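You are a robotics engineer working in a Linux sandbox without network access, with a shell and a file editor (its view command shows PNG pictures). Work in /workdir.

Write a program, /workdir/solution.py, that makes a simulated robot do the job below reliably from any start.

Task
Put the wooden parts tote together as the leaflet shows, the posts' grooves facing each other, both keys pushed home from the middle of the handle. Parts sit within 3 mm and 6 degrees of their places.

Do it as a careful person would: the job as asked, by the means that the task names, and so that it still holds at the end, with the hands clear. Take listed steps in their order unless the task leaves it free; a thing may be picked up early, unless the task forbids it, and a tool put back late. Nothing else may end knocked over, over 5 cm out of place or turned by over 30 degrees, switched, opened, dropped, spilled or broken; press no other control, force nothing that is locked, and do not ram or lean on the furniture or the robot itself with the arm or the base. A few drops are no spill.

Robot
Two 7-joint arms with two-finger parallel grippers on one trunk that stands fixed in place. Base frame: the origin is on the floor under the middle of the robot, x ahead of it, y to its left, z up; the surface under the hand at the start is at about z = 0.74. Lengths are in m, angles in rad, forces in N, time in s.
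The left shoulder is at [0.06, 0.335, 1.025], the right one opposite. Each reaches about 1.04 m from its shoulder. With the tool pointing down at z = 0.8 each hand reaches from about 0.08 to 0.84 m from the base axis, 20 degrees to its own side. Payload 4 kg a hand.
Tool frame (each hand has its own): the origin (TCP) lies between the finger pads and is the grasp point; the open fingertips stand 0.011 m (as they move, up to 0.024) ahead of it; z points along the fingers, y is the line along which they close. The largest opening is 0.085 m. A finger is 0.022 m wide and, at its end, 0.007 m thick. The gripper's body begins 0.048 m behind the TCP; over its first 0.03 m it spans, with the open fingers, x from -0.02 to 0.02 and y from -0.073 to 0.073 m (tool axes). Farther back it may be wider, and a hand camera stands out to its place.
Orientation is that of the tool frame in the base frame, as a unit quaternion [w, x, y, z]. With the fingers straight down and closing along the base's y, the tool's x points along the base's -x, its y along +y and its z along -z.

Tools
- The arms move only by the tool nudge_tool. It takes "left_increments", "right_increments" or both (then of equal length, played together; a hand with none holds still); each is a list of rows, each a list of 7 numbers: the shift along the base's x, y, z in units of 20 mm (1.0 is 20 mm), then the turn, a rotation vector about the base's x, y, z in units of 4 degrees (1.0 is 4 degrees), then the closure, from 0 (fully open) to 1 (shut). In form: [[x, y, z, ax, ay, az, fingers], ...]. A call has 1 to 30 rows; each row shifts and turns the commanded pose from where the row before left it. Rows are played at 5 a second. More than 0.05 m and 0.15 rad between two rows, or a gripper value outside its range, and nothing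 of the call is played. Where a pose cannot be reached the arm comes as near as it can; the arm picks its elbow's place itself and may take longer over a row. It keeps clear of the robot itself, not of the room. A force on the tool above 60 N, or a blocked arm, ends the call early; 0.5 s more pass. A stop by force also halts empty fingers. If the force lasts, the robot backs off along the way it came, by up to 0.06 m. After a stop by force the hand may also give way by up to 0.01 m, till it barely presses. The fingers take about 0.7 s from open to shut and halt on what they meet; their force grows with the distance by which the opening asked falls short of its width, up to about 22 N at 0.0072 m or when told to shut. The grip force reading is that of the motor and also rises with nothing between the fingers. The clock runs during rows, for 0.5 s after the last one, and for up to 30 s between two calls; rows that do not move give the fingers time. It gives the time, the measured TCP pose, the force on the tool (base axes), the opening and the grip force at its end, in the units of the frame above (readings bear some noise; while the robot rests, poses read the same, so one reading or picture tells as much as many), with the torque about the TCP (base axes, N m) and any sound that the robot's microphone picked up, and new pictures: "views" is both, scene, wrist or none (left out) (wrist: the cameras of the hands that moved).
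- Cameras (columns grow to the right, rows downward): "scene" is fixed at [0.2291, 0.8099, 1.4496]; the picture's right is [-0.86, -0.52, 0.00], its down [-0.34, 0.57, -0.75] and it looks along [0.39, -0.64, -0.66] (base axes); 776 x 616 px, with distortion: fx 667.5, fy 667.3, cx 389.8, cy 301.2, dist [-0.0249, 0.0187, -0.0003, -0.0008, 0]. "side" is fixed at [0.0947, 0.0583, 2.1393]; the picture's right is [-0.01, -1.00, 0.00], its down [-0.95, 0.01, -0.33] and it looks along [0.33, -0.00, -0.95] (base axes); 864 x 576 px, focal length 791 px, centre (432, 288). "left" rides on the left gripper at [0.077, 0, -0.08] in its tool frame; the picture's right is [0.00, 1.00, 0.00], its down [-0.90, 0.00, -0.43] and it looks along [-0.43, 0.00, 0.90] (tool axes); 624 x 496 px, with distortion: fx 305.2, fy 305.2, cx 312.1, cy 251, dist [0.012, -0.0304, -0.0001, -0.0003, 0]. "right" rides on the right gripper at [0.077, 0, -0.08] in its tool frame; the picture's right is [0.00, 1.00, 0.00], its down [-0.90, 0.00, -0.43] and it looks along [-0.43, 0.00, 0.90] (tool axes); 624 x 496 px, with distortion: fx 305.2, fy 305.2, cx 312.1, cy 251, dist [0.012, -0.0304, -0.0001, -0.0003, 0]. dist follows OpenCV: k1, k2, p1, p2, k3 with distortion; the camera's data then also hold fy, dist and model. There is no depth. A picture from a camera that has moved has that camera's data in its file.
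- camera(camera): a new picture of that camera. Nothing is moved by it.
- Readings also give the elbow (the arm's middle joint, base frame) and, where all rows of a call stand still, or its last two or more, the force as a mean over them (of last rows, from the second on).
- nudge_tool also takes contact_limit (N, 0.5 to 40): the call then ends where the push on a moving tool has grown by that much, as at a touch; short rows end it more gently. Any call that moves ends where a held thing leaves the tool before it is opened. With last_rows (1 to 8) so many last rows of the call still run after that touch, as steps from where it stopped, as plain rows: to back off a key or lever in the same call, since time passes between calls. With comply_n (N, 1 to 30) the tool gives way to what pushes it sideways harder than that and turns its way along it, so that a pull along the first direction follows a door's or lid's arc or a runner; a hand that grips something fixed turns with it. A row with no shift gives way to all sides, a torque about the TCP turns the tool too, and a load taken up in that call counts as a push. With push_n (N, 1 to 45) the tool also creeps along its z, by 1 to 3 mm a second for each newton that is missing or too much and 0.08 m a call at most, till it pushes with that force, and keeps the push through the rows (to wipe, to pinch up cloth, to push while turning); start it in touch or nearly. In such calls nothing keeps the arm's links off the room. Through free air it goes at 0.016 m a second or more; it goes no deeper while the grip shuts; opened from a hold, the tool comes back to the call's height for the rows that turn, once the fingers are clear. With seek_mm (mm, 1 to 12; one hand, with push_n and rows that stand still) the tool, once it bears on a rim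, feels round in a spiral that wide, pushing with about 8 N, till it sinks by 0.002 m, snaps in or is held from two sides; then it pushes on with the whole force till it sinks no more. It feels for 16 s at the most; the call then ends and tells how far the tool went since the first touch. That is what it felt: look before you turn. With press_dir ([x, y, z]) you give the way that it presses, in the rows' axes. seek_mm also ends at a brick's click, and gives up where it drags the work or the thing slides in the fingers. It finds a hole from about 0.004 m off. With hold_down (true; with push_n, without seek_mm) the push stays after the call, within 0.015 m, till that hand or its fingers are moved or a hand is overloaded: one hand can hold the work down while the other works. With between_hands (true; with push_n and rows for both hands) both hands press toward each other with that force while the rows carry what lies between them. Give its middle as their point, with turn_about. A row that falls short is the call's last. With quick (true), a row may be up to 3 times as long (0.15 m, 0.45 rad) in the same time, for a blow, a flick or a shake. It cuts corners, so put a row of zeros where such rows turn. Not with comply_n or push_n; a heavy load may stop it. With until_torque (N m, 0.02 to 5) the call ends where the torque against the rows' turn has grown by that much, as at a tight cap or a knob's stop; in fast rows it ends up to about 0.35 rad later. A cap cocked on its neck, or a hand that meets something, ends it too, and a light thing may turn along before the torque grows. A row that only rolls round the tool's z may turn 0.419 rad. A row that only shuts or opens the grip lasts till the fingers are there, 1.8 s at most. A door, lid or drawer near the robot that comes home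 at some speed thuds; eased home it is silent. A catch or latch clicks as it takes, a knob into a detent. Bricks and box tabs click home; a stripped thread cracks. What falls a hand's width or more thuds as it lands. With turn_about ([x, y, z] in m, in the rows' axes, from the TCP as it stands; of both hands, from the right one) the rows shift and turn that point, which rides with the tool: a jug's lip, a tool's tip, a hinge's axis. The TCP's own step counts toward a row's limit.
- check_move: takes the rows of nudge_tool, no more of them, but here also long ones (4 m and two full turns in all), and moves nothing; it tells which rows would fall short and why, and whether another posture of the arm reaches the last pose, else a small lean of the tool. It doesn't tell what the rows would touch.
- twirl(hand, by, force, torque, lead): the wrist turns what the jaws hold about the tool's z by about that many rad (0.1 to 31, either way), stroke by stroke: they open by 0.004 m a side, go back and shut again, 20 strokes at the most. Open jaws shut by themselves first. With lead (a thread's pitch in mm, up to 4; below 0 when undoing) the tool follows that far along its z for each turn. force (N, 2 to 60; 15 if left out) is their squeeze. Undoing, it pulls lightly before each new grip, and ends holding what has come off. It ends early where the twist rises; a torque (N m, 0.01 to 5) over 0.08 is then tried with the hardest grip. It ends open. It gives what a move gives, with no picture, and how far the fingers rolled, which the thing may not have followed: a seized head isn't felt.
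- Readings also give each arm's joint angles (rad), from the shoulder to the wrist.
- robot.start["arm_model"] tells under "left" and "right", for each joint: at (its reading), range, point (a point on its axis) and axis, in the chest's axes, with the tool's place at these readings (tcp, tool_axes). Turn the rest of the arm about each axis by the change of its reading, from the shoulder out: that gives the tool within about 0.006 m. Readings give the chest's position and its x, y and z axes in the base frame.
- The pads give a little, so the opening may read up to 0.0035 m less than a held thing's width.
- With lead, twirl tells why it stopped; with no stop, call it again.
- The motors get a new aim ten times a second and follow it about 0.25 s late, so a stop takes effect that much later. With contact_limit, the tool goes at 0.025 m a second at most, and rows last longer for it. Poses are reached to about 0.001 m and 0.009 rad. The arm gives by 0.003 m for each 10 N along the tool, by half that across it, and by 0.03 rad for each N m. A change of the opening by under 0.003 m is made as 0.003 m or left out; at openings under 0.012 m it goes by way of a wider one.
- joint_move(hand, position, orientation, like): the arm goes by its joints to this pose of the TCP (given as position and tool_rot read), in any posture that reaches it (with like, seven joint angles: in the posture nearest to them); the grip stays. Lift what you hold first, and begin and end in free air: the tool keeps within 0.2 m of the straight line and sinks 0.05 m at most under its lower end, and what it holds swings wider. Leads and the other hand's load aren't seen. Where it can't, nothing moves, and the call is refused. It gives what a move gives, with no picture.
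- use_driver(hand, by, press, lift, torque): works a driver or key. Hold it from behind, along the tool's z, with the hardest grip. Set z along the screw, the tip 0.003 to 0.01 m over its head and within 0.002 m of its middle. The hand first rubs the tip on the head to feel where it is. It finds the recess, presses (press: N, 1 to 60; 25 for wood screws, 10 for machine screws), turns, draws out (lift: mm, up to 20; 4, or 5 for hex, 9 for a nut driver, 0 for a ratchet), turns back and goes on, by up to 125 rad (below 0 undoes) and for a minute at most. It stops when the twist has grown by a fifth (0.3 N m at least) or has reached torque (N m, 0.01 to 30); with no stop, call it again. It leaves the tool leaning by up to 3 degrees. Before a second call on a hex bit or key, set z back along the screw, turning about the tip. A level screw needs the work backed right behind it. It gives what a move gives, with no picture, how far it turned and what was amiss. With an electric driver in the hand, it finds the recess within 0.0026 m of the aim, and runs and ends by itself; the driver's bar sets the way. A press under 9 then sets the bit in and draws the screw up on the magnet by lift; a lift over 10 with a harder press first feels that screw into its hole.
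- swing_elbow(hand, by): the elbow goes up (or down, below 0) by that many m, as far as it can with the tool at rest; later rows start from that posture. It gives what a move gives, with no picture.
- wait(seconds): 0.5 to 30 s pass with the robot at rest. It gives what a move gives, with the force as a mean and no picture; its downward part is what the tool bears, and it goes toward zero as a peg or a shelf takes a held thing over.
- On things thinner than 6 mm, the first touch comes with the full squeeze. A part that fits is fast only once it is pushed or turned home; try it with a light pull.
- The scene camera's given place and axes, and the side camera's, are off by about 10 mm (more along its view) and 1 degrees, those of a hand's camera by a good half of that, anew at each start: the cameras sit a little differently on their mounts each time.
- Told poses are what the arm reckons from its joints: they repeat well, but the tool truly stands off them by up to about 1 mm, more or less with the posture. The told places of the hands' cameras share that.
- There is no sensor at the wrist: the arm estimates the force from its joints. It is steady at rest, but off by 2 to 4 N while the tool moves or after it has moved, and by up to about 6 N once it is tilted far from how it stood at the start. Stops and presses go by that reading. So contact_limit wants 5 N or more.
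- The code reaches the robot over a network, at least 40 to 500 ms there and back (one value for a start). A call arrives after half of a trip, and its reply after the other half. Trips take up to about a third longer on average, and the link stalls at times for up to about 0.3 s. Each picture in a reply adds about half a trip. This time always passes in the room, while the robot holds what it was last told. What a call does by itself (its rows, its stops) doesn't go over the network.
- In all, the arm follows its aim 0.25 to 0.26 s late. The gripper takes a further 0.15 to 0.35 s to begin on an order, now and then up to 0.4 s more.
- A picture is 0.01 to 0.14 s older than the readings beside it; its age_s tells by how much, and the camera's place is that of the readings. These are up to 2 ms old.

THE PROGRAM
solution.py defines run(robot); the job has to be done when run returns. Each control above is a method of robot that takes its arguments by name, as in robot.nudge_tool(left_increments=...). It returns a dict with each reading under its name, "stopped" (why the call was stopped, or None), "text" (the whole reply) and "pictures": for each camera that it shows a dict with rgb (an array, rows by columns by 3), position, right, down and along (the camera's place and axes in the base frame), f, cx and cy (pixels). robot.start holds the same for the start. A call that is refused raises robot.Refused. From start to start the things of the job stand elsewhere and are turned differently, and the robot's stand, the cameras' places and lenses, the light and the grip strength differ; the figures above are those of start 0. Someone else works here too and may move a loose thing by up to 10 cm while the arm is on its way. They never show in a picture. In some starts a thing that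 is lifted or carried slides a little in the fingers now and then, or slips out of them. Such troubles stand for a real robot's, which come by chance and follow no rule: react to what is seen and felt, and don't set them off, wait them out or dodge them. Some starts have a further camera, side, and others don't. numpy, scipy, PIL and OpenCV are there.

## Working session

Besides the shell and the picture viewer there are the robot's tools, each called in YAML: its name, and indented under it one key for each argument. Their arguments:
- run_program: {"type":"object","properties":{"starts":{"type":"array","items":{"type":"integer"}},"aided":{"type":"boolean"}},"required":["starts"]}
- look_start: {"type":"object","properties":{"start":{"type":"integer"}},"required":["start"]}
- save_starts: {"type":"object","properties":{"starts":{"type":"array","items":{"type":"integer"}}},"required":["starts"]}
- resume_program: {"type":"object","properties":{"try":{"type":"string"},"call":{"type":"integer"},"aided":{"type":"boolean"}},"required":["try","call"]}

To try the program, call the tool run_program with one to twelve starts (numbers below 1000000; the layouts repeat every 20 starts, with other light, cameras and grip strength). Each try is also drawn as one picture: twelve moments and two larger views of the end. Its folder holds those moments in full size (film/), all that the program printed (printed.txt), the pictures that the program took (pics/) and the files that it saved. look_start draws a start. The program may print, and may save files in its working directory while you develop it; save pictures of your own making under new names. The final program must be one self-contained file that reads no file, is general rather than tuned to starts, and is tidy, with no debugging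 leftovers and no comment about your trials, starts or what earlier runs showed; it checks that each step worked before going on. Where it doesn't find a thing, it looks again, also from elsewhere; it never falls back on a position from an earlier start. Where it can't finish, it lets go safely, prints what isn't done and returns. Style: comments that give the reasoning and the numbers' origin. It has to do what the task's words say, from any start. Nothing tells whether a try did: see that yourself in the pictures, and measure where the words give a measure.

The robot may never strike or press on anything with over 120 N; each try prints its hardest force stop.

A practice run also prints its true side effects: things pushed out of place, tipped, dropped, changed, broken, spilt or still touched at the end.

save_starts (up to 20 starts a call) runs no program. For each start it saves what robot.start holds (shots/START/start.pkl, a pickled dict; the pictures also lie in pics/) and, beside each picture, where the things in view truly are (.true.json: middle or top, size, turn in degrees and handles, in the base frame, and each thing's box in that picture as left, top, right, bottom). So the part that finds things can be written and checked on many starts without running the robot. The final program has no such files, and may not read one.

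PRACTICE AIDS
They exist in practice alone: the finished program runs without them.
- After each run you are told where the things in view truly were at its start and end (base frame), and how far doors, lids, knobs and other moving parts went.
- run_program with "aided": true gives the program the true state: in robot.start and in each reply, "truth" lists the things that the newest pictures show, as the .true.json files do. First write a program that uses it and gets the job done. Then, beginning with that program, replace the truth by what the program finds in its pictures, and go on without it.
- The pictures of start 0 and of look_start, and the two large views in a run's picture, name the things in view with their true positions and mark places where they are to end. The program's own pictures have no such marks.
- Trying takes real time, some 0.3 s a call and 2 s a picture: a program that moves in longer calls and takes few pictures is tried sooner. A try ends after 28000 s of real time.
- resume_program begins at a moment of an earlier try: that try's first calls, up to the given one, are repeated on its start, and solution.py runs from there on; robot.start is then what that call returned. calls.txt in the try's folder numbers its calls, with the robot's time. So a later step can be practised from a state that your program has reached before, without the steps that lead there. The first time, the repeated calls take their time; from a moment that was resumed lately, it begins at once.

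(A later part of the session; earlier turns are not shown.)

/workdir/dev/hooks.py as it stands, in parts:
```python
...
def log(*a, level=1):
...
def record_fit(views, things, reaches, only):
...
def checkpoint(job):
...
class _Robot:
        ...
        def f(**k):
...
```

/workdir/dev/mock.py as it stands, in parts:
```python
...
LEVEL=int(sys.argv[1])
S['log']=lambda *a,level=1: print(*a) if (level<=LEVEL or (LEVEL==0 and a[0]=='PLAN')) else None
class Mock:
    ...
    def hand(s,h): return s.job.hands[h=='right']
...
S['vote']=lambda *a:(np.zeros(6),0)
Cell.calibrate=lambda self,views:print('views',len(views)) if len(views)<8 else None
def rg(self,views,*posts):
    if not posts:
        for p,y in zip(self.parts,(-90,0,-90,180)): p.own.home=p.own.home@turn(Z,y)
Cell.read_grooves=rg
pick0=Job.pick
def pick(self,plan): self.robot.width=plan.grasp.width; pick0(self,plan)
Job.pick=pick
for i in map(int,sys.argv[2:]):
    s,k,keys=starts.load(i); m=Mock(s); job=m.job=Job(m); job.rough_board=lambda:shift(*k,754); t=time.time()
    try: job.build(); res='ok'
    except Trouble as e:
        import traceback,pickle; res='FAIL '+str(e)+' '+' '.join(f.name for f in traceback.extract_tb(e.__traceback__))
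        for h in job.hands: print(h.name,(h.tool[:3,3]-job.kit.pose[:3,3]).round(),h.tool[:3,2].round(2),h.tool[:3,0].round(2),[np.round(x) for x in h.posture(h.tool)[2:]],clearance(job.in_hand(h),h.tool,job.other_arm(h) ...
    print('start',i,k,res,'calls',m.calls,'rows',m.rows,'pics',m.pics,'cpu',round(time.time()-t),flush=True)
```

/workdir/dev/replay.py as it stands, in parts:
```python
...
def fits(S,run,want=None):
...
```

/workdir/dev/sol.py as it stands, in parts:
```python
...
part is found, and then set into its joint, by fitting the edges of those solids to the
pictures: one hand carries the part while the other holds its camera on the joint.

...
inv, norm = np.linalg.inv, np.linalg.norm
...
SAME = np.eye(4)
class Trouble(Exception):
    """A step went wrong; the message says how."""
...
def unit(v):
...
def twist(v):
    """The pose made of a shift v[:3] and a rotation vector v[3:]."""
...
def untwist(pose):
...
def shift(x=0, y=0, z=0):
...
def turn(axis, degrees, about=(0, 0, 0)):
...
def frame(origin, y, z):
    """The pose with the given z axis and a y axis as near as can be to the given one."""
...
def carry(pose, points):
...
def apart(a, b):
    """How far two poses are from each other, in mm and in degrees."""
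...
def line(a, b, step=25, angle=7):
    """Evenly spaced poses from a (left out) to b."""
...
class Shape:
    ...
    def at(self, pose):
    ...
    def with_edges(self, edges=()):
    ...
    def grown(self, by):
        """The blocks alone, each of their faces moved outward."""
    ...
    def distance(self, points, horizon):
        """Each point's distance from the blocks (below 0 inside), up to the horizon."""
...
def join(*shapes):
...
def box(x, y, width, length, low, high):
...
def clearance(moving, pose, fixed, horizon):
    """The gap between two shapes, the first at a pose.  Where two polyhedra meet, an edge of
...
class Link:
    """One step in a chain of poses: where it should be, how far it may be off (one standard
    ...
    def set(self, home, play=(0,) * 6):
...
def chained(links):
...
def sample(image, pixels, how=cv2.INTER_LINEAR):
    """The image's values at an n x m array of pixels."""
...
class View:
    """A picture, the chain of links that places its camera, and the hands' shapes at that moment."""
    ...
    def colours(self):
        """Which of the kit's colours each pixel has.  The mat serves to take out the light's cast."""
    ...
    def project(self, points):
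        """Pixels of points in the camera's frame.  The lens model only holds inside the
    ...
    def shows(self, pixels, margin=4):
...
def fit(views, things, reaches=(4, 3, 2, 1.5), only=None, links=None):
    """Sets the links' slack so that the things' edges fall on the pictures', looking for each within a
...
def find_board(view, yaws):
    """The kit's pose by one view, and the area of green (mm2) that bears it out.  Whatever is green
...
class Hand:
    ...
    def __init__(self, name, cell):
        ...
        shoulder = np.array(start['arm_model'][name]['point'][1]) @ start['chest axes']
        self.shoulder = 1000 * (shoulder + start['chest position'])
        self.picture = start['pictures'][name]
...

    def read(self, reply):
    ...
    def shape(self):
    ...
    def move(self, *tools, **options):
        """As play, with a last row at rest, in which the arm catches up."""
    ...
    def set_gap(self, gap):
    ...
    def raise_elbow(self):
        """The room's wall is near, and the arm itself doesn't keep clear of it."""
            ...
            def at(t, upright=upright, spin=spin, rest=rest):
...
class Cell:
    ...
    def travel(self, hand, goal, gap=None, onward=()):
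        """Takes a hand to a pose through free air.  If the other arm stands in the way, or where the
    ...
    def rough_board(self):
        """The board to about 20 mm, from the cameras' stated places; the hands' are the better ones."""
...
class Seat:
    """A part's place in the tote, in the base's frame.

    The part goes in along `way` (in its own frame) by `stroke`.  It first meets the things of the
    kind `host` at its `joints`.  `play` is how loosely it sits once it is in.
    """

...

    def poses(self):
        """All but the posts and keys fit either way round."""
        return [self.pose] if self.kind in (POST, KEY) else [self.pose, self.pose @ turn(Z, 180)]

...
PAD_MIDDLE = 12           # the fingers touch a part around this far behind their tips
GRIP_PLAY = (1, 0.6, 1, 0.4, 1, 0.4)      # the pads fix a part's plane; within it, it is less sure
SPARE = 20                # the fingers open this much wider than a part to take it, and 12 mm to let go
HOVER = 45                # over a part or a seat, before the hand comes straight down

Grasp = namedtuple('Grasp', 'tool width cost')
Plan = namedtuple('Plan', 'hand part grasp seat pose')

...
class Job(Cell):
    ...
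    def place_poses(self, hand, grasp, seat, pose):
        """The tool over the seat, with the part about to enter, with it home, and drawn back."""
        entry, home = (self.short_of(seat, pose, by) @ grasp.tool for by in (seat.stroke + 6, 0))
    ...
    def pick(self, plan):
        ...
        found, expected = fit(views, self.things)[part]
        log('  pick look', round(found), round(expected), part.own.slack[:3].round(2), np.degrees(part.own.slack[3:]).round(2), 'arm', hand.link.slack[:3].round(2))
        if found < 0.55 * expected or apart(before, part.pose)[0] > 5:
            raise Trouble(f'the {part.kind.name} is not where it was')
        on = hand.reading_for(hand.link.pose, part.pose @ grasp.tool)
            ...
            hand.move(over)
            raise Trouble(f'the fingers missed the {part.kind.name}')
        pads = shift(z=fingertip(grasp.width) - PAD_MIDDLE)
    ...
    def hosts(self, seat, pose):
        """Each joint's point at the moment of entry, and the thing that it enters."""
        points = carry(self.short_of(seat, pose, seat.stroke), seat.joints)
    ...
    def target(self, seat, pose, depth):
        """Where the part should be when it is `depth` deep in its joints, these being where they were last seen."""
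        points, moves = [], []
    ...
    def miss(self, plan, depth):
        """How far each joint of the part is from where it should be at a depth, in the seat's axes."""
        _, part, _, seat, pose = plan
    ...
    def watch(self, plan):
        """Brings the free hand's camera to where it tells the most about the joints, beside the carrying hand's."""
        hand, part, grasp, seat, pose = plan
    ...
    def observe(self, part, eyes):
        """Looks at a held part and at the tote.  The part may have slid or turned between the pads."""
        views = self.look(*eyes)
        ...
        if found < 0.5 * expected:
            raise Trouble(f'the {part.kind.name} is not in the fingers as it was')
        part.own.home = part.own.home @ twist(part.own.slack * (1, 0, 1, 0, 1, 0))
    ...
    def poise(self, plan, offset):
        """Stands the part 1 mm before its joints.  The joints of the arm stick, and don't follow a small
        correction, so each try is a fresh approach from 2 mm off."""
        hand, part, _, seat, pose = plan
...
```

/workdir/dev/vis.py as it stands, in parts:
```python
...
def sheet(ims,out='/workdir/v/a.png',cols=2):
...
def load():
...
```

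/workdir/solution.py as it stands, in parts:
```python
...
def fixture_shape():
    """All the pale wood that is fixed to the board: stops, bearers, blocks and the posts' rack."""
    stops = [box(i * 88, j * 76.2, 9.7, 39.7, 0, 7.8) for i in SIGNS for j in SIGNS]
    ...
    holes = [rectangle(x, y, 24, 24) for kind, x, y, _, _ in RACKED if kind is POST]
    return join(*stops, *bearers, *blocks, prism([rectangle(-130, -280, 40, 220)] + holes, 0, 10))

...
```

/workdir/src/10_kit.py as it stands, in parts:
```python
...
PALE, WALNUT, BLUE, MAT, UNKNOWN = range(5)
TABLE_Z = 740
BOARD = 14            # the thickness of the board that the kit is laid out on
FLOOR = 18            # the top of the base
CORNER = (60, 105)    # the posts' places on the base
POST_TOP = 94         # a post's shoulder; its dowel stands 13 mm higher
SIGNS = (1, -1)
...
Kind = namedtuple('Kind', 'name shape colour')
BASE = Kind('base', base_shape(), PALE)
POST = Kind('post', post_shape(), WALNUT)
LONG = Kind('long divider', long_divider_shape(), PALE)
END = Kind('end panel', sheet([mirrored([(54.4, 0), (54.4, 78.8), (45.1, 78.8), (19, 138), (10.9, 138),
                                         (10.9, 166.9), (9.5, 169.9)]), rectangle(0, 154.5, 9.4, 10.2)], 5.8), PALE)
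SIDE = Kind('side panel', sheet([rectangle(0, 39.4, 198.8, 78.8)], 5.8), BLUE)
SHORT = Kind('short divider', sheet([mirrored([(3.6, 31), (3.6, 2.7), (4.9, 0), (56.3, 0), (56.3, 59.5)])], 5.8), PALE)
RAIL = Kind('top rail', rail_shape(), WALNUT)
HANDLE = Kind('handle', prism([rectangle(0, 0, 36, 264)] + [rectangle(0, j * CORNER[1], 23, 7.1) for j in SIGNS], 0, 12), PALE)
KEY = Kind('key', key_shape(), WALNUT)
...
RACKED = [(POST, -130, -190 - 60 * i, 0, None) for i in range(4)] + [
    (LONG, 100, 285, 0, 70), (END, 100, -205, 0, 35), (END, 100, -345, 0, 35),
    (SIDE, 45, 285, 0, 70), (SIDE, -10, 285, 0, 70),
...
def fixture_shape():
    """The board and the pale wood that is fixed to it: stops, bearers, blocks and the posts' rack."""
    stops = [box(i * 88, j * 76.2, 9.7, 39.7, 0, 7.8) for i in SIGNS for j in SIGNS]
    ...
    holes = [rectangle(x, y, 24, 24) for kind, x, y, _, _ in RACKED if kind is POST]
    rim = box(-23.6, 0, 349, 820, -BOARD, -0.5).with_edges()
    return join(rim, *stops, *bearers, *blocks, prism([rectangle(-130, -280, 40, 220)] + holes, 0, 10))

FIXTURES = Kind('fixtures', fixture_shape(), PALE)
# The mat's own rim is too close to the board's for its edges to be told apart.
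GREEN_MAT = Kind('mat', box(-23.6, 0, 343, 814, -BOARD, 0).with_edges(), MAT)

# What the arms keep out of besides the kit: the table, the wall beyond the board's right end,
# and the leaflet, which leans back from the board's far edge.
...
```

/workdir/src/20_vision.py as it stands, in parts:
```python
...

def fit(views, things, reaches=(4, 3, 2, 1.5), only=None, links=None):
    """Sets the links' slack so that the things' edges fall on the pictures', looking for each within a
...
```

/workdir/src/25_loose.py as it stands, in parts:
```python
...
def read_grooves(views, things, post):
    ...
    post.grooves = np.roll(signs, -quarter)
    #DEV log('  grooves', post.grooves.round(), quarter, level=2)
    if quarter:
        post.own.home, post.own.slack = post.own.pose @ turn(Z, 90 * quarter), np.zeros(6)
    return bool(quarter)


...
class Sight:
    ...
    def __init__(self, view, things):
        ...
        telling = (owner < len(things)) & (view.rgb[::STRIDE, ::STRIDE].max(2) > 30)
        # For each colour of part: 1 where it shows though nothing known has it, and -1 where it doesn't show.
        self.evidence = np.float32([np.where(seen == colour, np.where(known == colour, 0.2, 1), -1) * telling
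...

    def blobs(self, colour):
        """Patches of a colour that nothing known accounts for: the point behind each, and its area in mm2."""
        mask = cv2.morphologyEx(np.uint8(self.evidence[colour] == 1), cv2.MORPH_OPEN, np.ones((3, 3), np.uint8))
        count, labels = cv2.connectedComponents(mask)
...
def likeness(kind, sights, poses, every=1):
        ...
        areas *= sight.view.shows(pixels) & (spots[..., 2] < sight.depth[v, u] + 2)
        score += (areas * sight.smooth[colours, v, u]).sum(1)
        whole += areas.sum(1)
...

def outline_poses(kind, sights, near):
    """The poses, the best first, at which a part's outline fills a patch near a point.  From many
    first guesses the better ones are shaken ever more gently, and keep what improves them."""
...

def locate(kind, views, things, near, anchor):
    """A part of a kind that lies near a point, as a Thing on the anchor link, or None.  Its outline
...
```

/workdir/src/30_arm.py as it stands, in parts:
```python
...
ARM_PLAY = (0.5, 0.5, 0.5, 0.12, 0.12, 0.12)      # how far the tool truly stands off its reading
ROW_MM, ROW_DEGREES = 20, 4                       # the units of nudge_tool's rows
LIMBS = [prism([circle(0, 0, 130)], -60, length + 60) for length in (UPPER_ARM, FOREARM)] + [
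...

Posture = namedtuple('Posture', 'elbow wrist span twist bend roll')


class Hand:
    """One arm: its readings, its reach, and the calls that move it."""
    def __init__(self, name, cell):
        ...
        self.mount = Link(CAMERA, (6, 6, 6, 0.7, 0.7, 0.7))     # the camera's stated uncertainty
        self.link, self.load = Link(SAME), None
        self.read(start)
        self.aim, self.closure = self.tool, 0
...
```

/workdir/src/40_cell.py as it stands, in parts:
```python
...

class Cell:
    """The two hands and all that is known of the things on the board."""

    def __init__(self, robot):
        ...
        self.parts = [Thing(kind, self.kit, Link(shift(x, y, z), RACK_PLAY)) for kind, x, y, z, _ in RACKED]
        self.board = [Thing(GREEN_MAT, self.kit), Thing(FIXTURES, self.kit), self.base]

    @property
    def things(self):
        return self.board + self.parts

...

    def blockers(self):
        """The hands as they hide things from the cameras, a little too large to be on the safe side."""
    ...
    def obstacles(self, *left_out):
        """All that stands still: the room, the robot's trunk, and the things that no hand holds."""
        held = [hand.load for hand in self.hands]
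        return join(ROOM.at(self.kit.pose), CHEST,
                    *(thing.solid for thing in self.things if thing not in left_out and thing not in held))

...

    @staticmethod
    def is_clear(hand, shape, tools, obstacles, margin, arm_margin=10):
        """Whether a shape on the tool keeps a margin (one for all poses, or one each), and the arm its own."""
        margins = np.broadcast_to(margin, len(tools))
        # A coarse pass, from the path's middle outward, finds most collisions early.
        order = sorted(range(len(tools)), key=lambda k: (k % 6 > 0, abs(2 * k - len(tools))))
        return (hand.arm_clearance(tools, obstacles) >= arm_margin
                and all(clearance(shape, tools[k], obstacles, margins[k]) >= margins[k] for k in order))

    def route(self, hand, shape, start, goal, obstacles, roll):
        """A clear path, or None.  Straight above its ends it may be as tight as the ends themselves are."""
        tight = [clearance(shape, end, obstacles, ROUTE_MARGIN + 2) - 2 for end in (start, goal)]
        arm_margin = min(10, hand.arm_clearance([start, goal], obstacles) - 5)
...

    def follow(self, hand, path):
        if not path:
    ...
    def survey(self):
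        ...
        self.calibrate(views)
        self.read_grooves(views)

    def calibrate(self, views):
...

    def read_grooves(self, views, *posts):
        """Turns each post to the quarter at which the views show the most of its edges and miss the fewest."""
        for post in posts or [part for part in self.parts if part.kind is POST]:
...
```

```bash
cd /workdir/dev; cat > g4.py <<'E'
import vis,replay,numpy as np,time,starts,cv2
S=vis.load(); globals().update({k:v for k,v in S.items() if k[:2]!='__'})
ims=[];ims2=[]
PAL=np.uint8([(230,200,120),(150,60,20),(40,80,220),(40,160,90),(128,128,128)])
for run,st in (('007_start2',2),('007_start1',1),('006_start9',9)):
  for n,(views,things,reaches,only) in replay.fits(S,run,lambda n:n==23):
    if len(views)<3: continue
    fit(views,things,reaches); kit=things[0].links[0]
    k=starts.load(st)[2][0]; c=np.array(k['centre'])*1000
    vs=[v for v in views if v.shows(v.project(carry(inv(v.pose),c)),20) and carry(inv(v.pose),c)[2]>0]
    a=[];b=[]
    for v in (vs+vs)[:5]:
        x,y=np.clip(v.project(carry(inv(v.pose),c)),(30,30),(590,460)).astype(int)
        a.append(cv2.resize(v.picture['rgb'][y-30:y+30,x-30:x+30],None,fx=3,fy=3,interpolation=cv2.INTER_NEAREST)); b.append(cv2.resize(PAL[v.colours[y-30:y+30,x-30:x+30]],None,fx=3,fy=3,interpolation=cv2.INTER_NEAREST))
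    ims+=[np.concatenate([p,q],0) for p,q in zip(a,b)]
vis.sheet(ims,cols=8)
E
python3 g4.py
```

```text
(no output)
```

View /workdir/v/a.png

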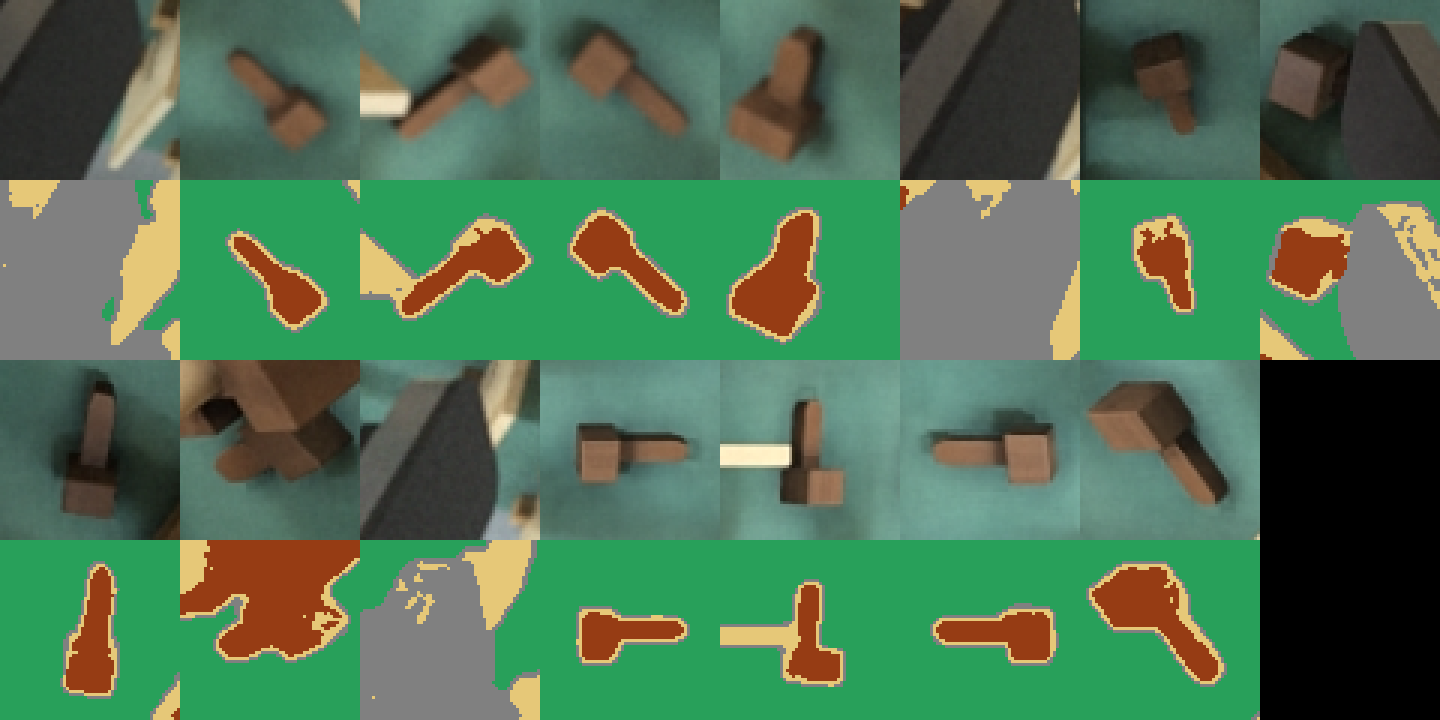

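```bash
cd /workdir; python3 - <<'E'
p='/workdir/src/25_loose.py'; s=open(p).read()
old=s[s.index("        # For each colour of part: 1 where"):s.index("    def blobs")]
new='''        self.news = np.where(telling & (seen != known), seen, UNKNOWN)
        # For each colour of part: 1 where it shows though nothing known has it, and -1 where the known shows.
        # Walnut that blurs into the mat passes for pale wood, and pale wood in deep shade for walnut.
        self.evidence = np.zeros((3, *seen.shape), np.float32)
        for colour in (PALE, WALNUT, BLUE):
            akin = (seen <= WALNUT) & (colour <= WALNUT)
            layer = np.select([self.news == colour, seen == colour, (seen == known) | (seen == MAT), akin], [1, 0.2, -1, 0.7], 0)
            self.evidence[colour] = cv2.GaussianBlur(np.float32(layer * telling), (0, 0), 0.6)

'''
s=s.replace(old,new).replace("np.uint8(self.evidence[colour] == 1)","np.uint8(self.news == colour)").replace("sight.smooth","sight.evidence")
old=s[s.index("def outline_poses"):s.index("def locate")]
new='''def outline_poses(kind, sights, solid, near):
    """The poses, the best first, at which a part's outline fills a patch near a point without sinking into
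    the solid.  Of many first guesses the better ones are shaken ever more gently, and keep what improves them."""
    random = np.random.default_rng(0)
    corners = np.unique(kind.shape.corners.reshape(-1, 3), axis=0)
    middle, length = (corners.min(0) + corners.max(0)) / 2, np.ptp(corners, axis=0).max()
    probes = skin(kind)[0][:24]
    guesses = [turn(Z, yaw) @ rest for rest in resting_turns() for yaw in range(0, 360, 20)]
    guesses += [twist(np.r_[0, 0, 0, v]) for v in Rotation.random(40, random).as_rotvec()]
    poses = np.array([shift(*near + Z * (1 - carry(guess, corners - middle)[:, 2].min())) @ guess for guess in guesses])
    for k, spread in enumerate(np.geomspace(0.2, 0.008, 22)):
        # At first a guess keeps its face down.
        moves = random.normal(size=(len(poses) * 24, 6)) * spread * (length, length, length / 2, 1, 1, 1)
        moves *= random.random(moves.shape) < (0.9, 0.9, *[0.5 * (k > 2)] * 3, 0.6)
        moves[::24] = 0
        shaken = np.repeat(poses, 24, 0)
        shaken[:, :3, :3] = Rotation.from_rotvec(moves[:, 3:]).as_matrix() @ shaken[:, :3, :3]
        shaken[:, :3, 3] += moves[:, :3]
        placed = shaken @ shift(*-middle)
        score, whole = likeness(kind, sights, placed, 5 if k < 10 else 2)
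        sunk = -solid.distance((probes @ placed[:, :3, :3].swapaxes(1, 2) + placed[:, None, :3, 3]).reshape(-1, 3), 0)
        score = (score - 0.5 * whole.mean() * sunk.reshape(len(placed), -1).mean(1)).reshape(-1, 24)
        best = np.argsort(-score.max(1))[:max(20, int(0.86 * len(poses)))]
        poses = shaken[24 * best + score[best].argmax(1)]
    return list(poses @ shift(*-middle))


'''
s=s.replace(old,new).replace("outline_poses(kind, sights, near):\n        if not","outline_poses(kind, sights, join(*(thing.solid for thing in things)), near):\n        if len(tried) < 8 and not")
open(p,'w').write(s)
E
cd dev; sed -i 's/        print(.  .,\[(\*(p-kit.*; bl+=b/        bl+=b/; s/k.get(.turn_deg.,k)/k["yaw"]/' g3.py; python3 g3.py 2>&1 | sed 's/np.float64//g' | cut -c1-230 | awk '/candidate/{n++; if(n>3) next} !/candidate/{n=0} {print}'
```

```text
007_start2 [(array([ -48., -301.,    8.]), 137.0), (array([ -80., -438.,   -6.]), 42.0)]
4.055642604827881
    candidate [ -39.7 -301.1    6.7] up [ 0.99 -0.14  0.01] yaw 142 edges 61 78 outline 1416 2092
    candidate [ -39.7 -301.4    6.4] up [ 0.99 -0.14  0.06] yaw 119 edges 58 78 outline 1432 2067
    candidate [ -44.  -305.8   12.7] up [ 0.12 -0.29 -0.95] yaw -136 edges 56 80 outline 1455 2012
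5 views 6.082707405090332 [-1.1 -0.1 -0.1]
    candidate [ -85.9 -441.3    2.4] up [-0.09 -0.02 -1.  ] yaw 139 edges 22 27 outline 689 1080
    candidate [ -85.8 -441.9    2.1] up [-0.04 -0.01 -1.  ] yaw 140 edges 25 31 outline 679 1091
    candidate [ -86.  -442.5    2.1] up [ 0.01  0.08 -1.  ] yaw 141 edges 21 28 outline 656 1082
3 views 3.8494718074798584 [-0.4 -2.  -1.3]
007_start1 [(array([ -75., -271.,    8.]), -70.0), (array([ -29., -375.,    8.]), 0.0)]
4.2298572063446045
    candidate [ -70.8 -264.3    6.9] up [-0.99 -0.15  0.03] yaw 112 edges 43 60 outline 1092 1523
    candidate [ -82.9 -268.3    7.7] up [ 0.98 -0.18  0.04] yaw -74 edges 45 70 outline 1012 1550
    candidate [ -82.8 -268.4    7.2] up [ 0.98 -0.16  0.08] yaw -90 edges 48 74 outline 1006 1566
5 views 5.628966808319092 [-0.1 -0.6 -0.6]
    candidate [ -36.3 -371.9   15.8] up [-0.09  0.23 -0.97] yaw 130 edges 12 17 outline 285 596
    candidate [ -35.1 -371.6   15.7] up [-0.01  0.09 -1.  ] yaw 119 edges 9 16 outline 262 596
    candidate [ -36.4 -372.3    2.6] up [ 0.07 -0.14  0.99] yaw -98 edges 13 16 outline 304 586
2 views 2.296245813369751 None
006_start9 [(array([ -29., -315.,    8.]), 0.0), (array([ -29., -375.,    8.]), 0.0)]
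4.027420997619629
    candidate [ -35.2 -309.1    5.3] up [-0.99 -0.11  0.13] yaw -135 edges 62 77 outline 1372 2202
    candidate [ -34.6 -308.5    6.2] up [-0.99 -0.13  0.04] yaw -170 edges 61 78 outline 1361 2219
    candidate [-3.540e+01 -3.148e+02 -2.000e-01] up [-0.01 -0.01  1.  ] yaw -90 edges 74 79 outline 1405 2147
5 views 6.056215286254883 [-0.1  0.2 -0.2]
    candidate [ -35.  -368.7    5.6] up [-0.98 -0.12  0.13] yaw -139 edges 39 56 outline 1022 1633
    candidate [ -35.3 -369.3    4.8] up [-0.96 -0.12  0.24] yaw -122 edges 40 54 outline 1028 1626
    candidate [ -34.5 -374.2   10. ] up [-0.1  -0.17 -0.98] yaw 90 edges 42 50 outline 950 1572
4 views 4.997499465942383 [-0.1  0.1 -0.1]
```

```bash
cd /workdir; cat > dev/x_near.py <<'E'
def _run(robot):
    job=Job(robot); job.kit.set(job.rough_board()); L,R=job.hands
    for h in job.hands: h.raise_elbow(); h.set_gap(20)
    def pose(h,tilt,sep,camera_out):
        s=np.sign(h.shoulder[1]); t=np.radians(tilt)
        return frame((450,s*sep/2,1080), X*s*camera_out, np.array([0,-s*np.sin(t),-np.cos(t)]))
    for tilt,co in ((45,1),(25,1),(80,1)):
        for c in (1,-1):
            if pose(L,tilt,0,c)[1,0]*0+pose(L,tilt,0,c)[:3,0]@np.array([0,1,-1 if tilt<60 else 9])>0: co=c
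        job.travel(L,pose(L,tilt,200,co)); job.travel(R,pose(R,tilt,200,co))
        for sep in (140,110,90,75,60,50):
            a,b=pose(L,tilt,sep,co),pose(R,tilt,sep,co)
            gap=clearance(hand_shape(20),a,hand_shape(20).at(b),80)
            if gap<2: break
            s1=L.move(a); s2=R.move(b)
            print(tilt,sep,'model gap',round(gap,1),'err',np.round(apart(L.tool,a),1),np.round(apart(R.tool,b),1),s1,s2, [l for l in _N[2]['text'].splitlines() if not l.startswith(('left_','right_','chest','time'))])
        L.move(pose(L,tilt,220,co)); R.move(pose(R,tilt,220,co))
E
python3 build.py dev extra=dev/x_near.py
```

```text
1606 lines
```

run_program:
  starts: [1]

```text
start 1: the program ran to its end; ended at 12 s after 7 calls; force stops 0; side effects: none; picture: runs/008_start1/film.png
truly, at the start (base frame, m): grooved post middle [0.485, -0.17, 0.807], turned -90.0 degrees; grooved post middle [0.485, -0.23, 0.807], turned 0.0 degrees; grooved post middle [0.485, -0.29, 0.807], turned -90.0 degrees; grooved post middle [0.485, -0.35, 0.807], turned -180.0 degrees; long divider middle [0.715, 0.305, 0.787], turned -90.0 degrees; tall end panel middle [0.715, -0.185, 0.839], turned -90.0 degrees; side panel middle [0.66, 0.305, 0.793], turned -90.0 degrees; top rail middle [0.535, 0.305, 0.766], turned -90.0 degrees; handle key middle [0.54, -0.251, 0.762], turned -70.0 degrees; tall end panel middle [0.715, -0.325, 0.839], turned -90.0 degrees; side panel middle [0.605, 0.305, 0.793], turned -90.0 degrees; top rail middle [0.475, 0.305, 0.766], turned -90.0 degrees; handle key middle [0.586, -0.355, 0.762], turned 0.0 degrees; short divider middle [0.65, -0.185, 0.784], turned -90.0 degrees; short divider middle [0.65, -0.325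, 0.784], turned -90.0 degrees; short divider middle [0.585, -0.185, 0.784], turned -90.0 degrees
truly, at the end (base frame, m): grooved post middle [0.485, -0.17, 0.807], turned -90.0 degrees; grooved post middle [0.485, -0.23, 0.807], turned 0.0 degrees; grooved post middle [0.485, -0.29, 0.807], turned -90.0 degrees; grooved post middle [0.485, -0.35, 0.807], turned -180.0 degrees; long divider middle [0.715, 0.305, 0.787], turned -90.0 degrees; tall end panel middle [0.715, -0.185, 0.839], turned -90.0 degrees; side panel middle [0.66, 0.305, 0.793], turned -90.0 degrees; top rail middle [0.535, 0.305, 0.766], turned -90.0 degrees; handle key middle [0.54, -0.251, 0.762], turned -70.0 degrees; tall end panel middle [0.715, -0.325, 0.839], turned -90.0 degrees; side panel middle [0.605, 0.305, 0.793], turned -90.0 degrees; top rail middle [0.475, 0.305, 0.766], turned -90.0 degrees; handle key middle [0.586, -0.355, 0.762], turned 0.0 degrees; short divider middle [0.65, -0.185, 0.784], turned -90.0 degrees; short divider middle [0.65, -0.325, 0.784], turned -90.0 degrees; short divider middle [0.585, -0.185, 0.784], turned -90.0 degrees
Traceback (most recent call last):
  File "solution.py", line 1603, in run
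    _run(_Robot(robot))
    ~~~~^^^^^^^^^^^^^^^
  File "<string>", line 2, in _run
  File "solution.py", line 1188, in rough_board
    raise Trouble('the board was not found')
<run_path>.Trouble: the board was not found
```

```bash
cd /workdir; python3 - <<'E'
p='src/10_kit.py'; s=open(p).read()
s=s.replace('''    rim = box(-23.6, 0, 349, 820, -BOARD, -0.5).with_edges()
    return join(rim, *stops''','''    return join(*stops''').replace('"""The board and the pale wood that is fixed to it: stops','"""All the pale wood that is fixed to the board: stops')
s=s.replace('''GREEN_MAT = Kind('mat', box(-23.6, 0, 343, 814, -BOARD, 0).with_edges(), MAT)
''','''GREEN_MAT = Kind('mat', box(-23.6, 0, 343, 814, -BOARD, 0).with_edges(), MAT)
RIM = Kind('board', box(-23.6, 0, 349, 820, -BOARD, -0.5).with_edges(), PALE)
''')
open(p,'w').write(s)
p='src/40_cell.py'; s=open(p).read()
s=s.replace("self.board = [Thing(GREEN_MAT, self.kit), Thing(FIXTURES, self.kit), self.base]","self.board = [Thing(kind, self.kit) for kind in (GREEN_MAT, RIM, FIXTURES, SURROUNDINGS)] + [self.base]")
s=s.replace('''        """All that stands still: the room, the robot's trunk, and the things that no hand holds."""
        held = [hand.load for hand in self.hands]
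        return join(ROOM.at(self.kit.pose), CHEST,
                    *(thing.solid for thing in self.things if thing not in left_out and thing not in held))''','''        """All that stands still: the robot's trunk, and the things that no hand holds."""
        held = [hand.load for hand in self.hands]
        return join(CHEST, *(thing.solid for thing in self.things if thing not in left_out and thing not in held))''')
s=s.replace('''        self.read_grooves(views)
''','''        for post in self.parts:
            if post.kind is POST:
                read_grooves(views, self.things, post)
''')
s=s[:s.index("\n    def read_grooves")]
open(p,'w').write(s)
E
python3 build.py dev extra=dev/x_near.py
```

```text
1595 lines
```

run_program:
  starts: [1]

```text
start 1: the program ran to its end; ended at 91 s after 48 calls; force stops 0; side effects: none; picture: runs/009_start1/film.png
truly, at the start (base frame, m): grooved post middle [0.485, -0.17, 0.807], turned -90.0 degrees; grooved post middle [0.485, -0.23, 0.807], turned 0.0 degrees; grooved post middle [0.485, -0.29, 0.807], turned -90.0 degrees; grooved post middle [0.485, -0.35, 0.807], turned -180.0 degrees; long divider middle [0.715, 0.305, 0.787], turned -90.0 degrees; tall end panel middle [0.715, -0.185, 0.839], turned -90.0 degrees; side panel middle [0.66, 0.305, 0.793], turned -90.0 degrees; top rail middle [0.535, 0.305, 0.766], turned -90.0 degrees; handle key middle [0.54, -0.251, 0.762], turned -70.0 degrees; tall end panel middle [0.715, -0.325, 0.839], turned -90.0 degrees; side panel middle [0.605, 0.305, 0.793], turned -90.0 degrees; top rail middle [0.475, 0.305, 0.766], turned -90.0 degrees; handle key middle [0.586, -0.355, 0.762], turned 0.0 degrees; short divider middle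 [0.65, -0.185, 0.784], turned -90.0 degrees; short divider middle [0.65, -0.325, 0.784], turned -90.0 degrees; short divider middle [0.585, -0.185, 0.784], turned -90.0 degrees
truly, at the end (base frame, m): grooved post middle [0.485, -0.17, 0.807], turned -90.0 degrees; grooved post middle [0.485, -0.23, 0.807], turned 0.0 degrees; grooved post middle [0.485, -0.29, 0.807], turned -90.0 degrees; grooved post middle [0.485, -0.35, 0.807], turned -180.0 degrees; long divider middle [0.715, 0.305, 0.787], turned -90.0 degrees; tall end panel middle [0.715, -0.185, 0.839], turned -90.0 degrees; side panel middle [0.66, 0.305, 0.793], turned -90.0 degrees; top rail middle [0.535, 0.305, 0.766], turned -90.0 degrees; handle key middle [0.54, -0.251, 0.762], turned -70.0 degrees; tall end panel middle [0.715, -0.325, 0.839], turned -90.0 degrees; side panel middle [0.605, 0.305, 0.793], turned -90.0 degrees; top rail middle [0.475, 0.305, 0.766], turned -90.0 degrees; handle key middle [0.586, -0.355, 0.762], turned 0.0 degrees; short divider middle [0.65, -0.185, 0.784], turned -90.0 degrees; short divider middle [0.65, -0.325, 0.784], turned -90.0 degrees; short divider middle [0.585, -0.185, 0.784], turned -90.0 degrees
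45 140 model gap 80.0 err [0.9 0.2] [0.8 0.4] None None ["right joints allow a turn about the tool's z of: [1.92, -4.363]"]
45 110 model gap 60.5 err [0.8 0.3] [0.6 0.4] None None ["right joints allow a turn about the tool's z of: [1.92, -4.363]"]
45 90 model gap 40.5 err [0.5 0.3] [0.4 0.5] None None ["right joints allow a turn about the tool's z of: [1.92, -4.363]"]
45 75 model gap 25.5 err [0.4 0.2] [0.6 0.3] None None ["right joints allow a turn about the tool's z of: [1.745, -4.363]"]
45 60 model gap 10.5 err [0.1 0.2] [0.3 0.5] None None ["right joints allow a turn about the tool's z of: [1.745, -4.363]"]
25 140 model gap 80.0 err [0.2 0.1] [0.5 0.2] None None ["right joints allow a turn about the tool's z of: [1.571, -4.887]"]
25 110 model gap 69.7 err [0.4 0.1] [0.5 0.2] None None ["right joints allow a turn about the tool's z of: [1.571, -4.887]"]
25 90 model gap 47.9 err [0.3 0.1] [0.1 0.2] None None ["right joints allow a turn about the tool's z of: [1.745, -4.887]"]
25 75 model gap 34.7 err [0.4 0.1] [0.6 0.2] None None ["right joints allow a turn about the tool's z of: [1.571, -4.887]"]
25 60 model gap 19.7 err [0.5 0.1] [0.7 0.3] None None ["right joints allow a turn about the tool's z of: [1.571, -5.061]"]
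25 50 model gap 9.7 err [0.4 0.1] [0.4 0.3] None None ["right joints allow a turn about the tool's z of: [1.396, -5.061]"]
80 140 model gap 80.0 err [0.9 0.1] [1.1 0.3] None None ["right joints allow a turn about the tool's z of: [5.585, -0.524]"]
80 110 model gap 58.8 err [0.8 0.1] [1.1 0.3] None None ["right joints allow a turn about the tool's z of: [5.585, -0.524]"]
80 90 model gap 38.8 err [0.3 0.1] [0.5 0.3] None None ["right joints allow a turn about the tool's z of: [5.585, -0.524]"]
80 75 model gap 23.8 err [0.5 0.1] [0.8 0.3] None None ["right joints allow a turn about the tool's z of: [5.585, -0.524]"]
80 60 model gap 8.8 err [0.4 0.1] [0.5 0.3] None None ["right joints allow a turn about the tool's z of: [5.585, -0.524]"]
```

```bash
cd /workdir/dev; cat > g5.py <<'E'
import vis,replay,numpy as np,starts,cv2
S=vis.load(); globals().update({k:v for k,v in S.items() if k[:2]!='__'})
ims=[]
for st in (0,4):
    s,k,keys=starts.load(st); kit=Link(shift(*k,754))
    things=[Thing(GREEN_MAT,kit),Thing(FIXTURES,kit),Thing(BASE,kit)]+[Thing(kind,kit,Link(shift(x,y,z))) for kind,x,y,z,_ in RACKED]
    p=s['pictures']['scene']; eye=Link(frame(1000*np.array(p['position']),p['down'],p['along']),(20,20,20,2,2,2))
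    v=View(p,join(box(0,0,1,1,0,1)),eye); seen,_=find_board(v,range(-4,5)); eye.set(kit.pose@inv(seen)@eye.home,(20,20,20,2,2,2)); fit([v],things,(8,6,4,3,2,2))
    xs,ys=np.meshgrid(np.arange(500,-400,-2.2),np.arange(800,-800,-2.2),indexing='ij')
    pts=carry(inv(v.pose)@kit.pose,np.stack([xs,ys,0*xs-14],-1)); im=sample(p['rgb'],v.project(pts))
    for x in range(-400,501,100): r=int((500-x)/2.2); im[min(r,len(im)-1),::6]=(255,0,0); cv2.putText(im,str(x),(0,r),0,.4,(255,0,0))
    for y in range(-800,801,200): c=int((800-y)/2.2); im[::6,min(c,im.shape[1]-1)]=(255,0,0); cv2.putText(im,str(y),(c,12),0,.4,(255,0,0))
    ims.append(im)
vis.sheet(ims,cols=2)
E
python3 g5.py
```

```text
(no output)
```

View /workdir/v/a.png

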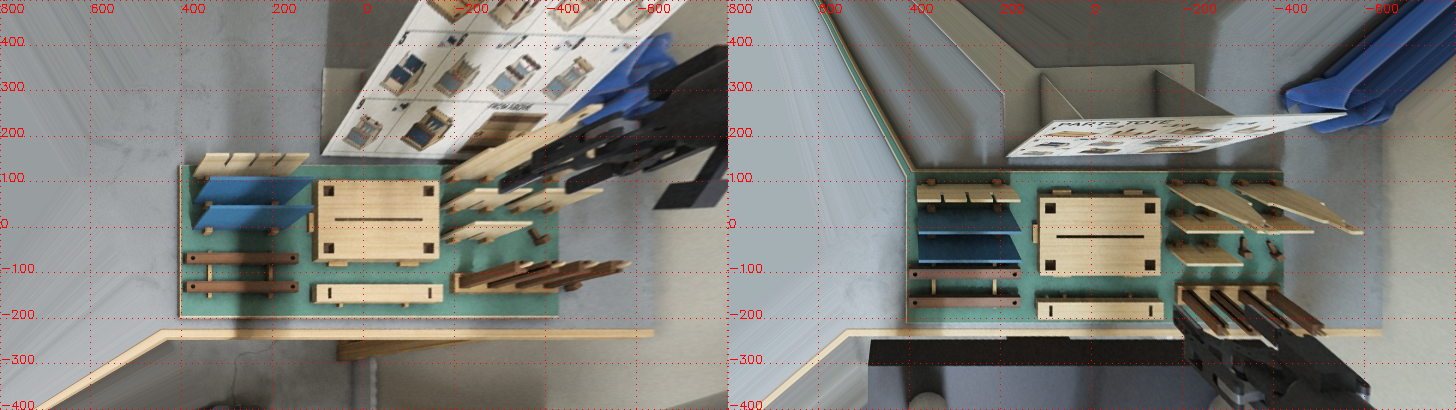

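```bash
cd /workdir; python3 - <<'E'
p='/workdir/src/25_loose.py'; s=open(p).read()
old=s[s.index("def outline_poses"):]
new='''def outline_poses(kind, sights, solid, near):
    """Poses at which a part's outline fills a patch near a point, without sinking into the solid.  For each
    face that may lie downward, and for leaning poses, a family of guesses is shaken ever more gently;
    each keeps what improves it, and the worst drop out.  The families' winners come back, the best first."""
    random = np.random.default_rng(0)
    corners = kind.shape.corners.reshape(-1, 3)
    middle, length = (corners.min(0) + corners.max(0)) / 2, np.ptp(corners, axis=0).max()
    probes = skin(kind)[0][:24]
    guesses = [turn(Z, yaw) @ rest for rest in resting_turns() for yaw in range(0, 360, 20)]
    guesses += [twist(np.r_[0, 0, 0, v]) for v in Rotation.random(36, random).as_rotvec()]
    poses = np.array([shift(*near + Z * (1 - carry(guess, corners - middle)[:, 2].min())) @ guess for guess in guesses])
    families, tries = len(poses) // 18, 24
    for k, spread in enumerate(np.geomspace(0.2, 0.008, 24)):
        # At first a guess keeps its face down.
        moves = random.normal(size=(len(poses) * tries, 6)) * spread * (length, length, length / 2, 1, 1, 1)
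        moves *= random.random(moves.shape) < (0.9, 0.9, *[0.4 * (k > 3)] * 3, 0.6)
        moves[::tries] = 0
        shaken = np.repeat(poses, tries, 0)
        shaken[:, :3, :3] = Rotation.from_rotvec(moves[:, 3:]).as_matrix() @ shaken[:, :3, :3]
        shaken[:, :3, 3] += moves[:, :3]
        placed = shaken @ shift(*-middle)
        score, whole = likeness(kind, sights, placed, 4 if k < 10 else 2)
        sunk = -solid.distance((probes @ placed[:, :3, :3].swapaxes(1, 2) + placed[:, None, :3, 3]).reshape(-1, 3), 0)
        score = (score - 0.5 * whole.mean() * sunk.reshape(len(placed), -1).mean(1)).reshape(-1, tries)
        size = len(poses) // families
        best = (np.argsort(-score.max(1).reshape(families, size))[:, :max(2, size - 1 - (size > 8))]
                + size * np.arange(families)[:, None]).ravel()
        poses, scores = shaken[tries * best + score[best].argmax(1)], score[best].max(1)
    return [poses[k] @ shift(*-middle) for k in np.argsort(-scores) if scores[k] > 0.7 * scores.max()]


def locate(kind, views, things, near, anchor):
    """A part of a kind that lies near a point, as a Thing on the anchor link, or None.  Its outline
    gives a few poses; each is fitted to the edges, and judged by outline and edges together."""
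    #DEV record_fit(views, things, (kind, near), 'locate')
    sights = [Sight(view, things) for view in views]
    tried, best = [], (0, None)
    for pose in outline_poses(kind, sights, join(*(thing.solid for thing in things)), near):
        if kind in (SIDE, RAIL, HANDLE) and pose[2, 2] < 0:
            # These are the same either side up.
            pose = pose @ turn(Y, 180, kind.shape.corners.mean((0, 1)))
        if not any(length < 3 and degrees < 8 for length, degrees in (apart(pose, other) for other in tried)):
            tried.append(pose)
            part = Thing(kind, anchor, Link(inv(anchor.pose) @ pose, LOOSE_PLAY))
            fit(views, things + [part], (5, 4), only=part)
            if kind is POST:
                read_grooves(views, things + [part], part)
            found, expected = fit(views, things + [part], (3, 2, 2, 1.5), only=part)[part]
            (score,), (whole,) = likeness(kind, sights, part.pose[None])
            #DEV log('    candidate', (inv(anchor.pose) @ part.pose)[:3, 3].round(1), 'up', part.pose[2, :3].round(2), 'heading', round(angle_about(Z, X, part.pose[:3, 1] * (1, 1, 0))), 'edges', round(found), round(expected), 'outline', round(score), round(whole), level=2)
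            if found > 0.55 * expected > 10 and score > 0.35 * whole:
                best = max(best, (score * found / expected, part), key=lambda entry: entry[0])
    return best[1]
'''
s=s.replace(old,new)
open(p,'w').write(s)

p='/workdir/src/20_vision.py'; s=open(p).read()
s=s.replace('''def fit(views, things, reaches''','''def borne_out(views, things, thing):
    """The share of a thing's edges that the views show.  A long part that has slid lengthwise still has
    most of its edges in place, so those across its length must show too."""
    marks = marks_in(views, things, thing)
    if not marks:
        return 0
    found, weight, across = map(np.concatenate, zip(*((m.found(), m.weight, abs(m.direction[:, 1]) < 0.5) for m in marks)))
    #DEV log('   borne out', round(found @ weight), round(weight.sum()), 'across', round(found @ (weight * across)), round(weight @ across), level=2)
    return min(found @ weight / (weight.sum() + 1), (found @ (weight * across) + 3) / (0.8 * weight @ across + 3))


def fit(views, things, reaches''')
open(p,'w').write(s)

p='/workdir/src/30_arm.py'; s=open(p).read()
s=s.replace("        self.link, self.load = Link(SAME), None\n","        self.link, self.load, self.width = Link(SAME), None, 0\n")
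s=s.replace('''level=2)
        return stopped

    def move''','''level=2)
        self.cell.check_loads()
        return stopped

    def move''')
s=s.replace('''    @property
    def shape(self):
        return hand_shape''','''    def hold(self, part, grasp):
        """Makes a part ride on the tool.  It can slide and turn about the middle of the pads."""
        pads = shift(z=fingertip(grasp.width) - PAD_MIDDLE)
        part.links = self.link, Link(pads, GRIP_PLAY), Link(inv(grasp.tool @ pads))
        self.load, self.width = part, grasp.width

    @property
    def grasp(self):
        return Grasp(inv(self.load.pose) @ self.link.pose, self.width, 0)

    @property
    def shape(self):
        return hand_shape''')
s=s.replace('''Posture = namedtuple('Posture', 'elbow wrist span twist bend roll')
''','''Posture = namedtuple('Posture', 'elbow wrist span twist bend roll')
# The tool's pose in a part's frame, the part's width between the pads, and how much less than the best the hold is liked.
Grasp = namedtuple('Grasp', 'tool width cost')
''')
s=s.replace('''ROW_MM, ROW_DEGREES''','''GRIP_PLAY = (1, 0.6, 1, 0.4, 1, 0.4)              # the pads fix a part's plane; within it, it is less sure
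PAD_MIDDLE = 12                                   # the fingers touch a part around this far behind their tips
PAD_GIVE = 4                                      # the opening may read 3.5 mm less than a held part's width
ROW_MM, ROW_DEGREES''',1)
open(p,'w').write(s)

p='/workdir/src/40_cell.py'; s=open(p).read()
s=s.replace('''        self.board = [''','''        self.last_seen = {}
        self.board = [''')
s=s.replace('''    def blockers(self):''','''    def check_loads(self):
        for hand in self.hands:
            if hand.load and hand.gap < hand.width - PAD_GIVE:
                part, hand.load = hand.load, None
                self.lose(part)
                raise Trouble(f'the {part.kind.name} slipped out of the fingers')

    def lose(self, part):
        """Forgets a part's pose, all but the neighbourhood."""
        self.parts.remove(part)
        self.last_seen[part.kind] = carry(inv(self.kit.pose) @ part.pose, part.kind.shape.corners.mean((0, 1)))

    def blockers(self):''')
s=s.replace('''    def follow(self, hand, path):''','''    def rise(self, hand):
        """Lifts a hand and what it holds straight up, out of any rack or joint."""
        shape, obstacles = self.in_hand(hand), self.obstacles()
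        for height in range(0, 121, 6):
            tool = shift(z=height) @ hand.tool
            if clearance(shape, tool, obstacles, 4) >= 4:
                break
        if height and hand.play(line(hand.tool, tool, 4), contact_limit=20):
            raise Trouble(f'the {hand.name} hand is caught')

    def follow(self, hand, path):''')
s+='''
    # ---- finding what lies loose

    def look_round(self, point, size, count):
        """Views of a place on the board from directions as different as may be, for things up to a size."""
        ways, views = [], []
        distances, elevations = ((150, 190), (35, 50, 70)) if size < 50 else ((260, 330), (45, 70))
        for hand in sorted(self.hands, key=lambda hand: (bool(hand.load), norm(hand.shoulder - point))):
            if len(views) < count and not hand.load:
                self.park(self.other(hand))
                if hand.gap < WIDEST - 3:
                    hand.set_gap(WIDEST)
                goals = list(self.vantages(hand, point, distances, elevations, 25 if size < 50 else 60))
                solid = self.obstacles()

                def way(goal):
                    return unit(carry(goal, CAMERA[:3, 3]) - point)

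                def merit(goal):
                    novelty = min([np.degrees(norm(way(goal) - other)) for other in ways] + [60])
                    hidden = solid.distance(point + np.outer(np.arange(25, 150, 3), way(goal)), 1).min() < 1
                    return novelty - 60 * hidden - 20 * hand.strain(goal) - 0.1 * apart(goal, hand.tool)[1]
                while len(views) < count and self.try_travel(hand, sorted(goals, key=merit, reverse=True)):
                    ways.append(way(hand.tool))
                    views += self.look(hand)
        # The arms' readings are a little off, differently in each posture.
        fit(views, self.things, (3, 2), links=[view.links[0] for view in views])
        return views

    def patches(self, kind, views):
        """Points on the table where the views show something of a kind's colour and about its size."""
        usual = norm(skin(kind)[1], axis=1).sum() / 4     # a body's mean outline is a quarter of its surface
        found = [(point, area / usual) for view in views for point, area in Sight(view, self.things).blobs(kind.colour)]
        low, high = TABLE_SPAN
        return [(point, share) for point, share in found
                if 0.12 < share < 4 and all(low < carry(inv(self.kit.pose), point)) and all(carry(inv(self.kit.pose), point) < high)]

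    def search(self, kind):
        """Finds a part that isn't where it was, or was never seen.  The cameras go over the whole table,
        the likeliest places first, and each patch that could be the part gets a close look."""
        size = np.ptp(kind.shape.corners, axis=(0, 1)).max()
        near = self.last_seen.get(kind)
        spots = SWEEP if near is None else [(*np.clip(near, *TABLE_SPAN)[:2], 0)] + sorted(SWEEP, key=lambda spot: norm(spot - near))
        checked = []
        for count, spot in itertools.product((1, 3), carry(self.kit.pose, spots)):
            patches = self.patches(kind, self.look_round(spot, 300, count))
            patches.sort(key=lambda patch: abs(np.log(patch[1])) + norm(patch[0] - spot) / 300)
            #DEV log('  patches', kind.name, [(*(p - self.kit.pose[:3, 3]).round().tolist(), round(float(a), 2)) for p, a in patches])
            for point, _ in patches[:3]:
                if sum(norm(point - other) < 20 + size / 4 for other in checked) < min(count, 2):
                    checked.append(point)
                    views = self.look_round(point, size, 4 if kind is KEY else 3)
                    again = [p for p, _ in self.patches(kind, views) if norm(p - point) < 15 + size / 3]
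                    part = again and locate(kind, views, self.things, np.median(again, axis=0), self.kit)
                    if part:
                        part.own.set(part.own.pose, LOOSE_PLAY)
                        #DEV log('FOUND', kind.name, part.own.pose[:3, 3].round(1), 'up', part.pose[2, :3].round(2), 'heading', round(angle_about(Z, X, part.pose[:3, 1] * (1, 1, 0))))
                        self.parts.append(part)
                        return part
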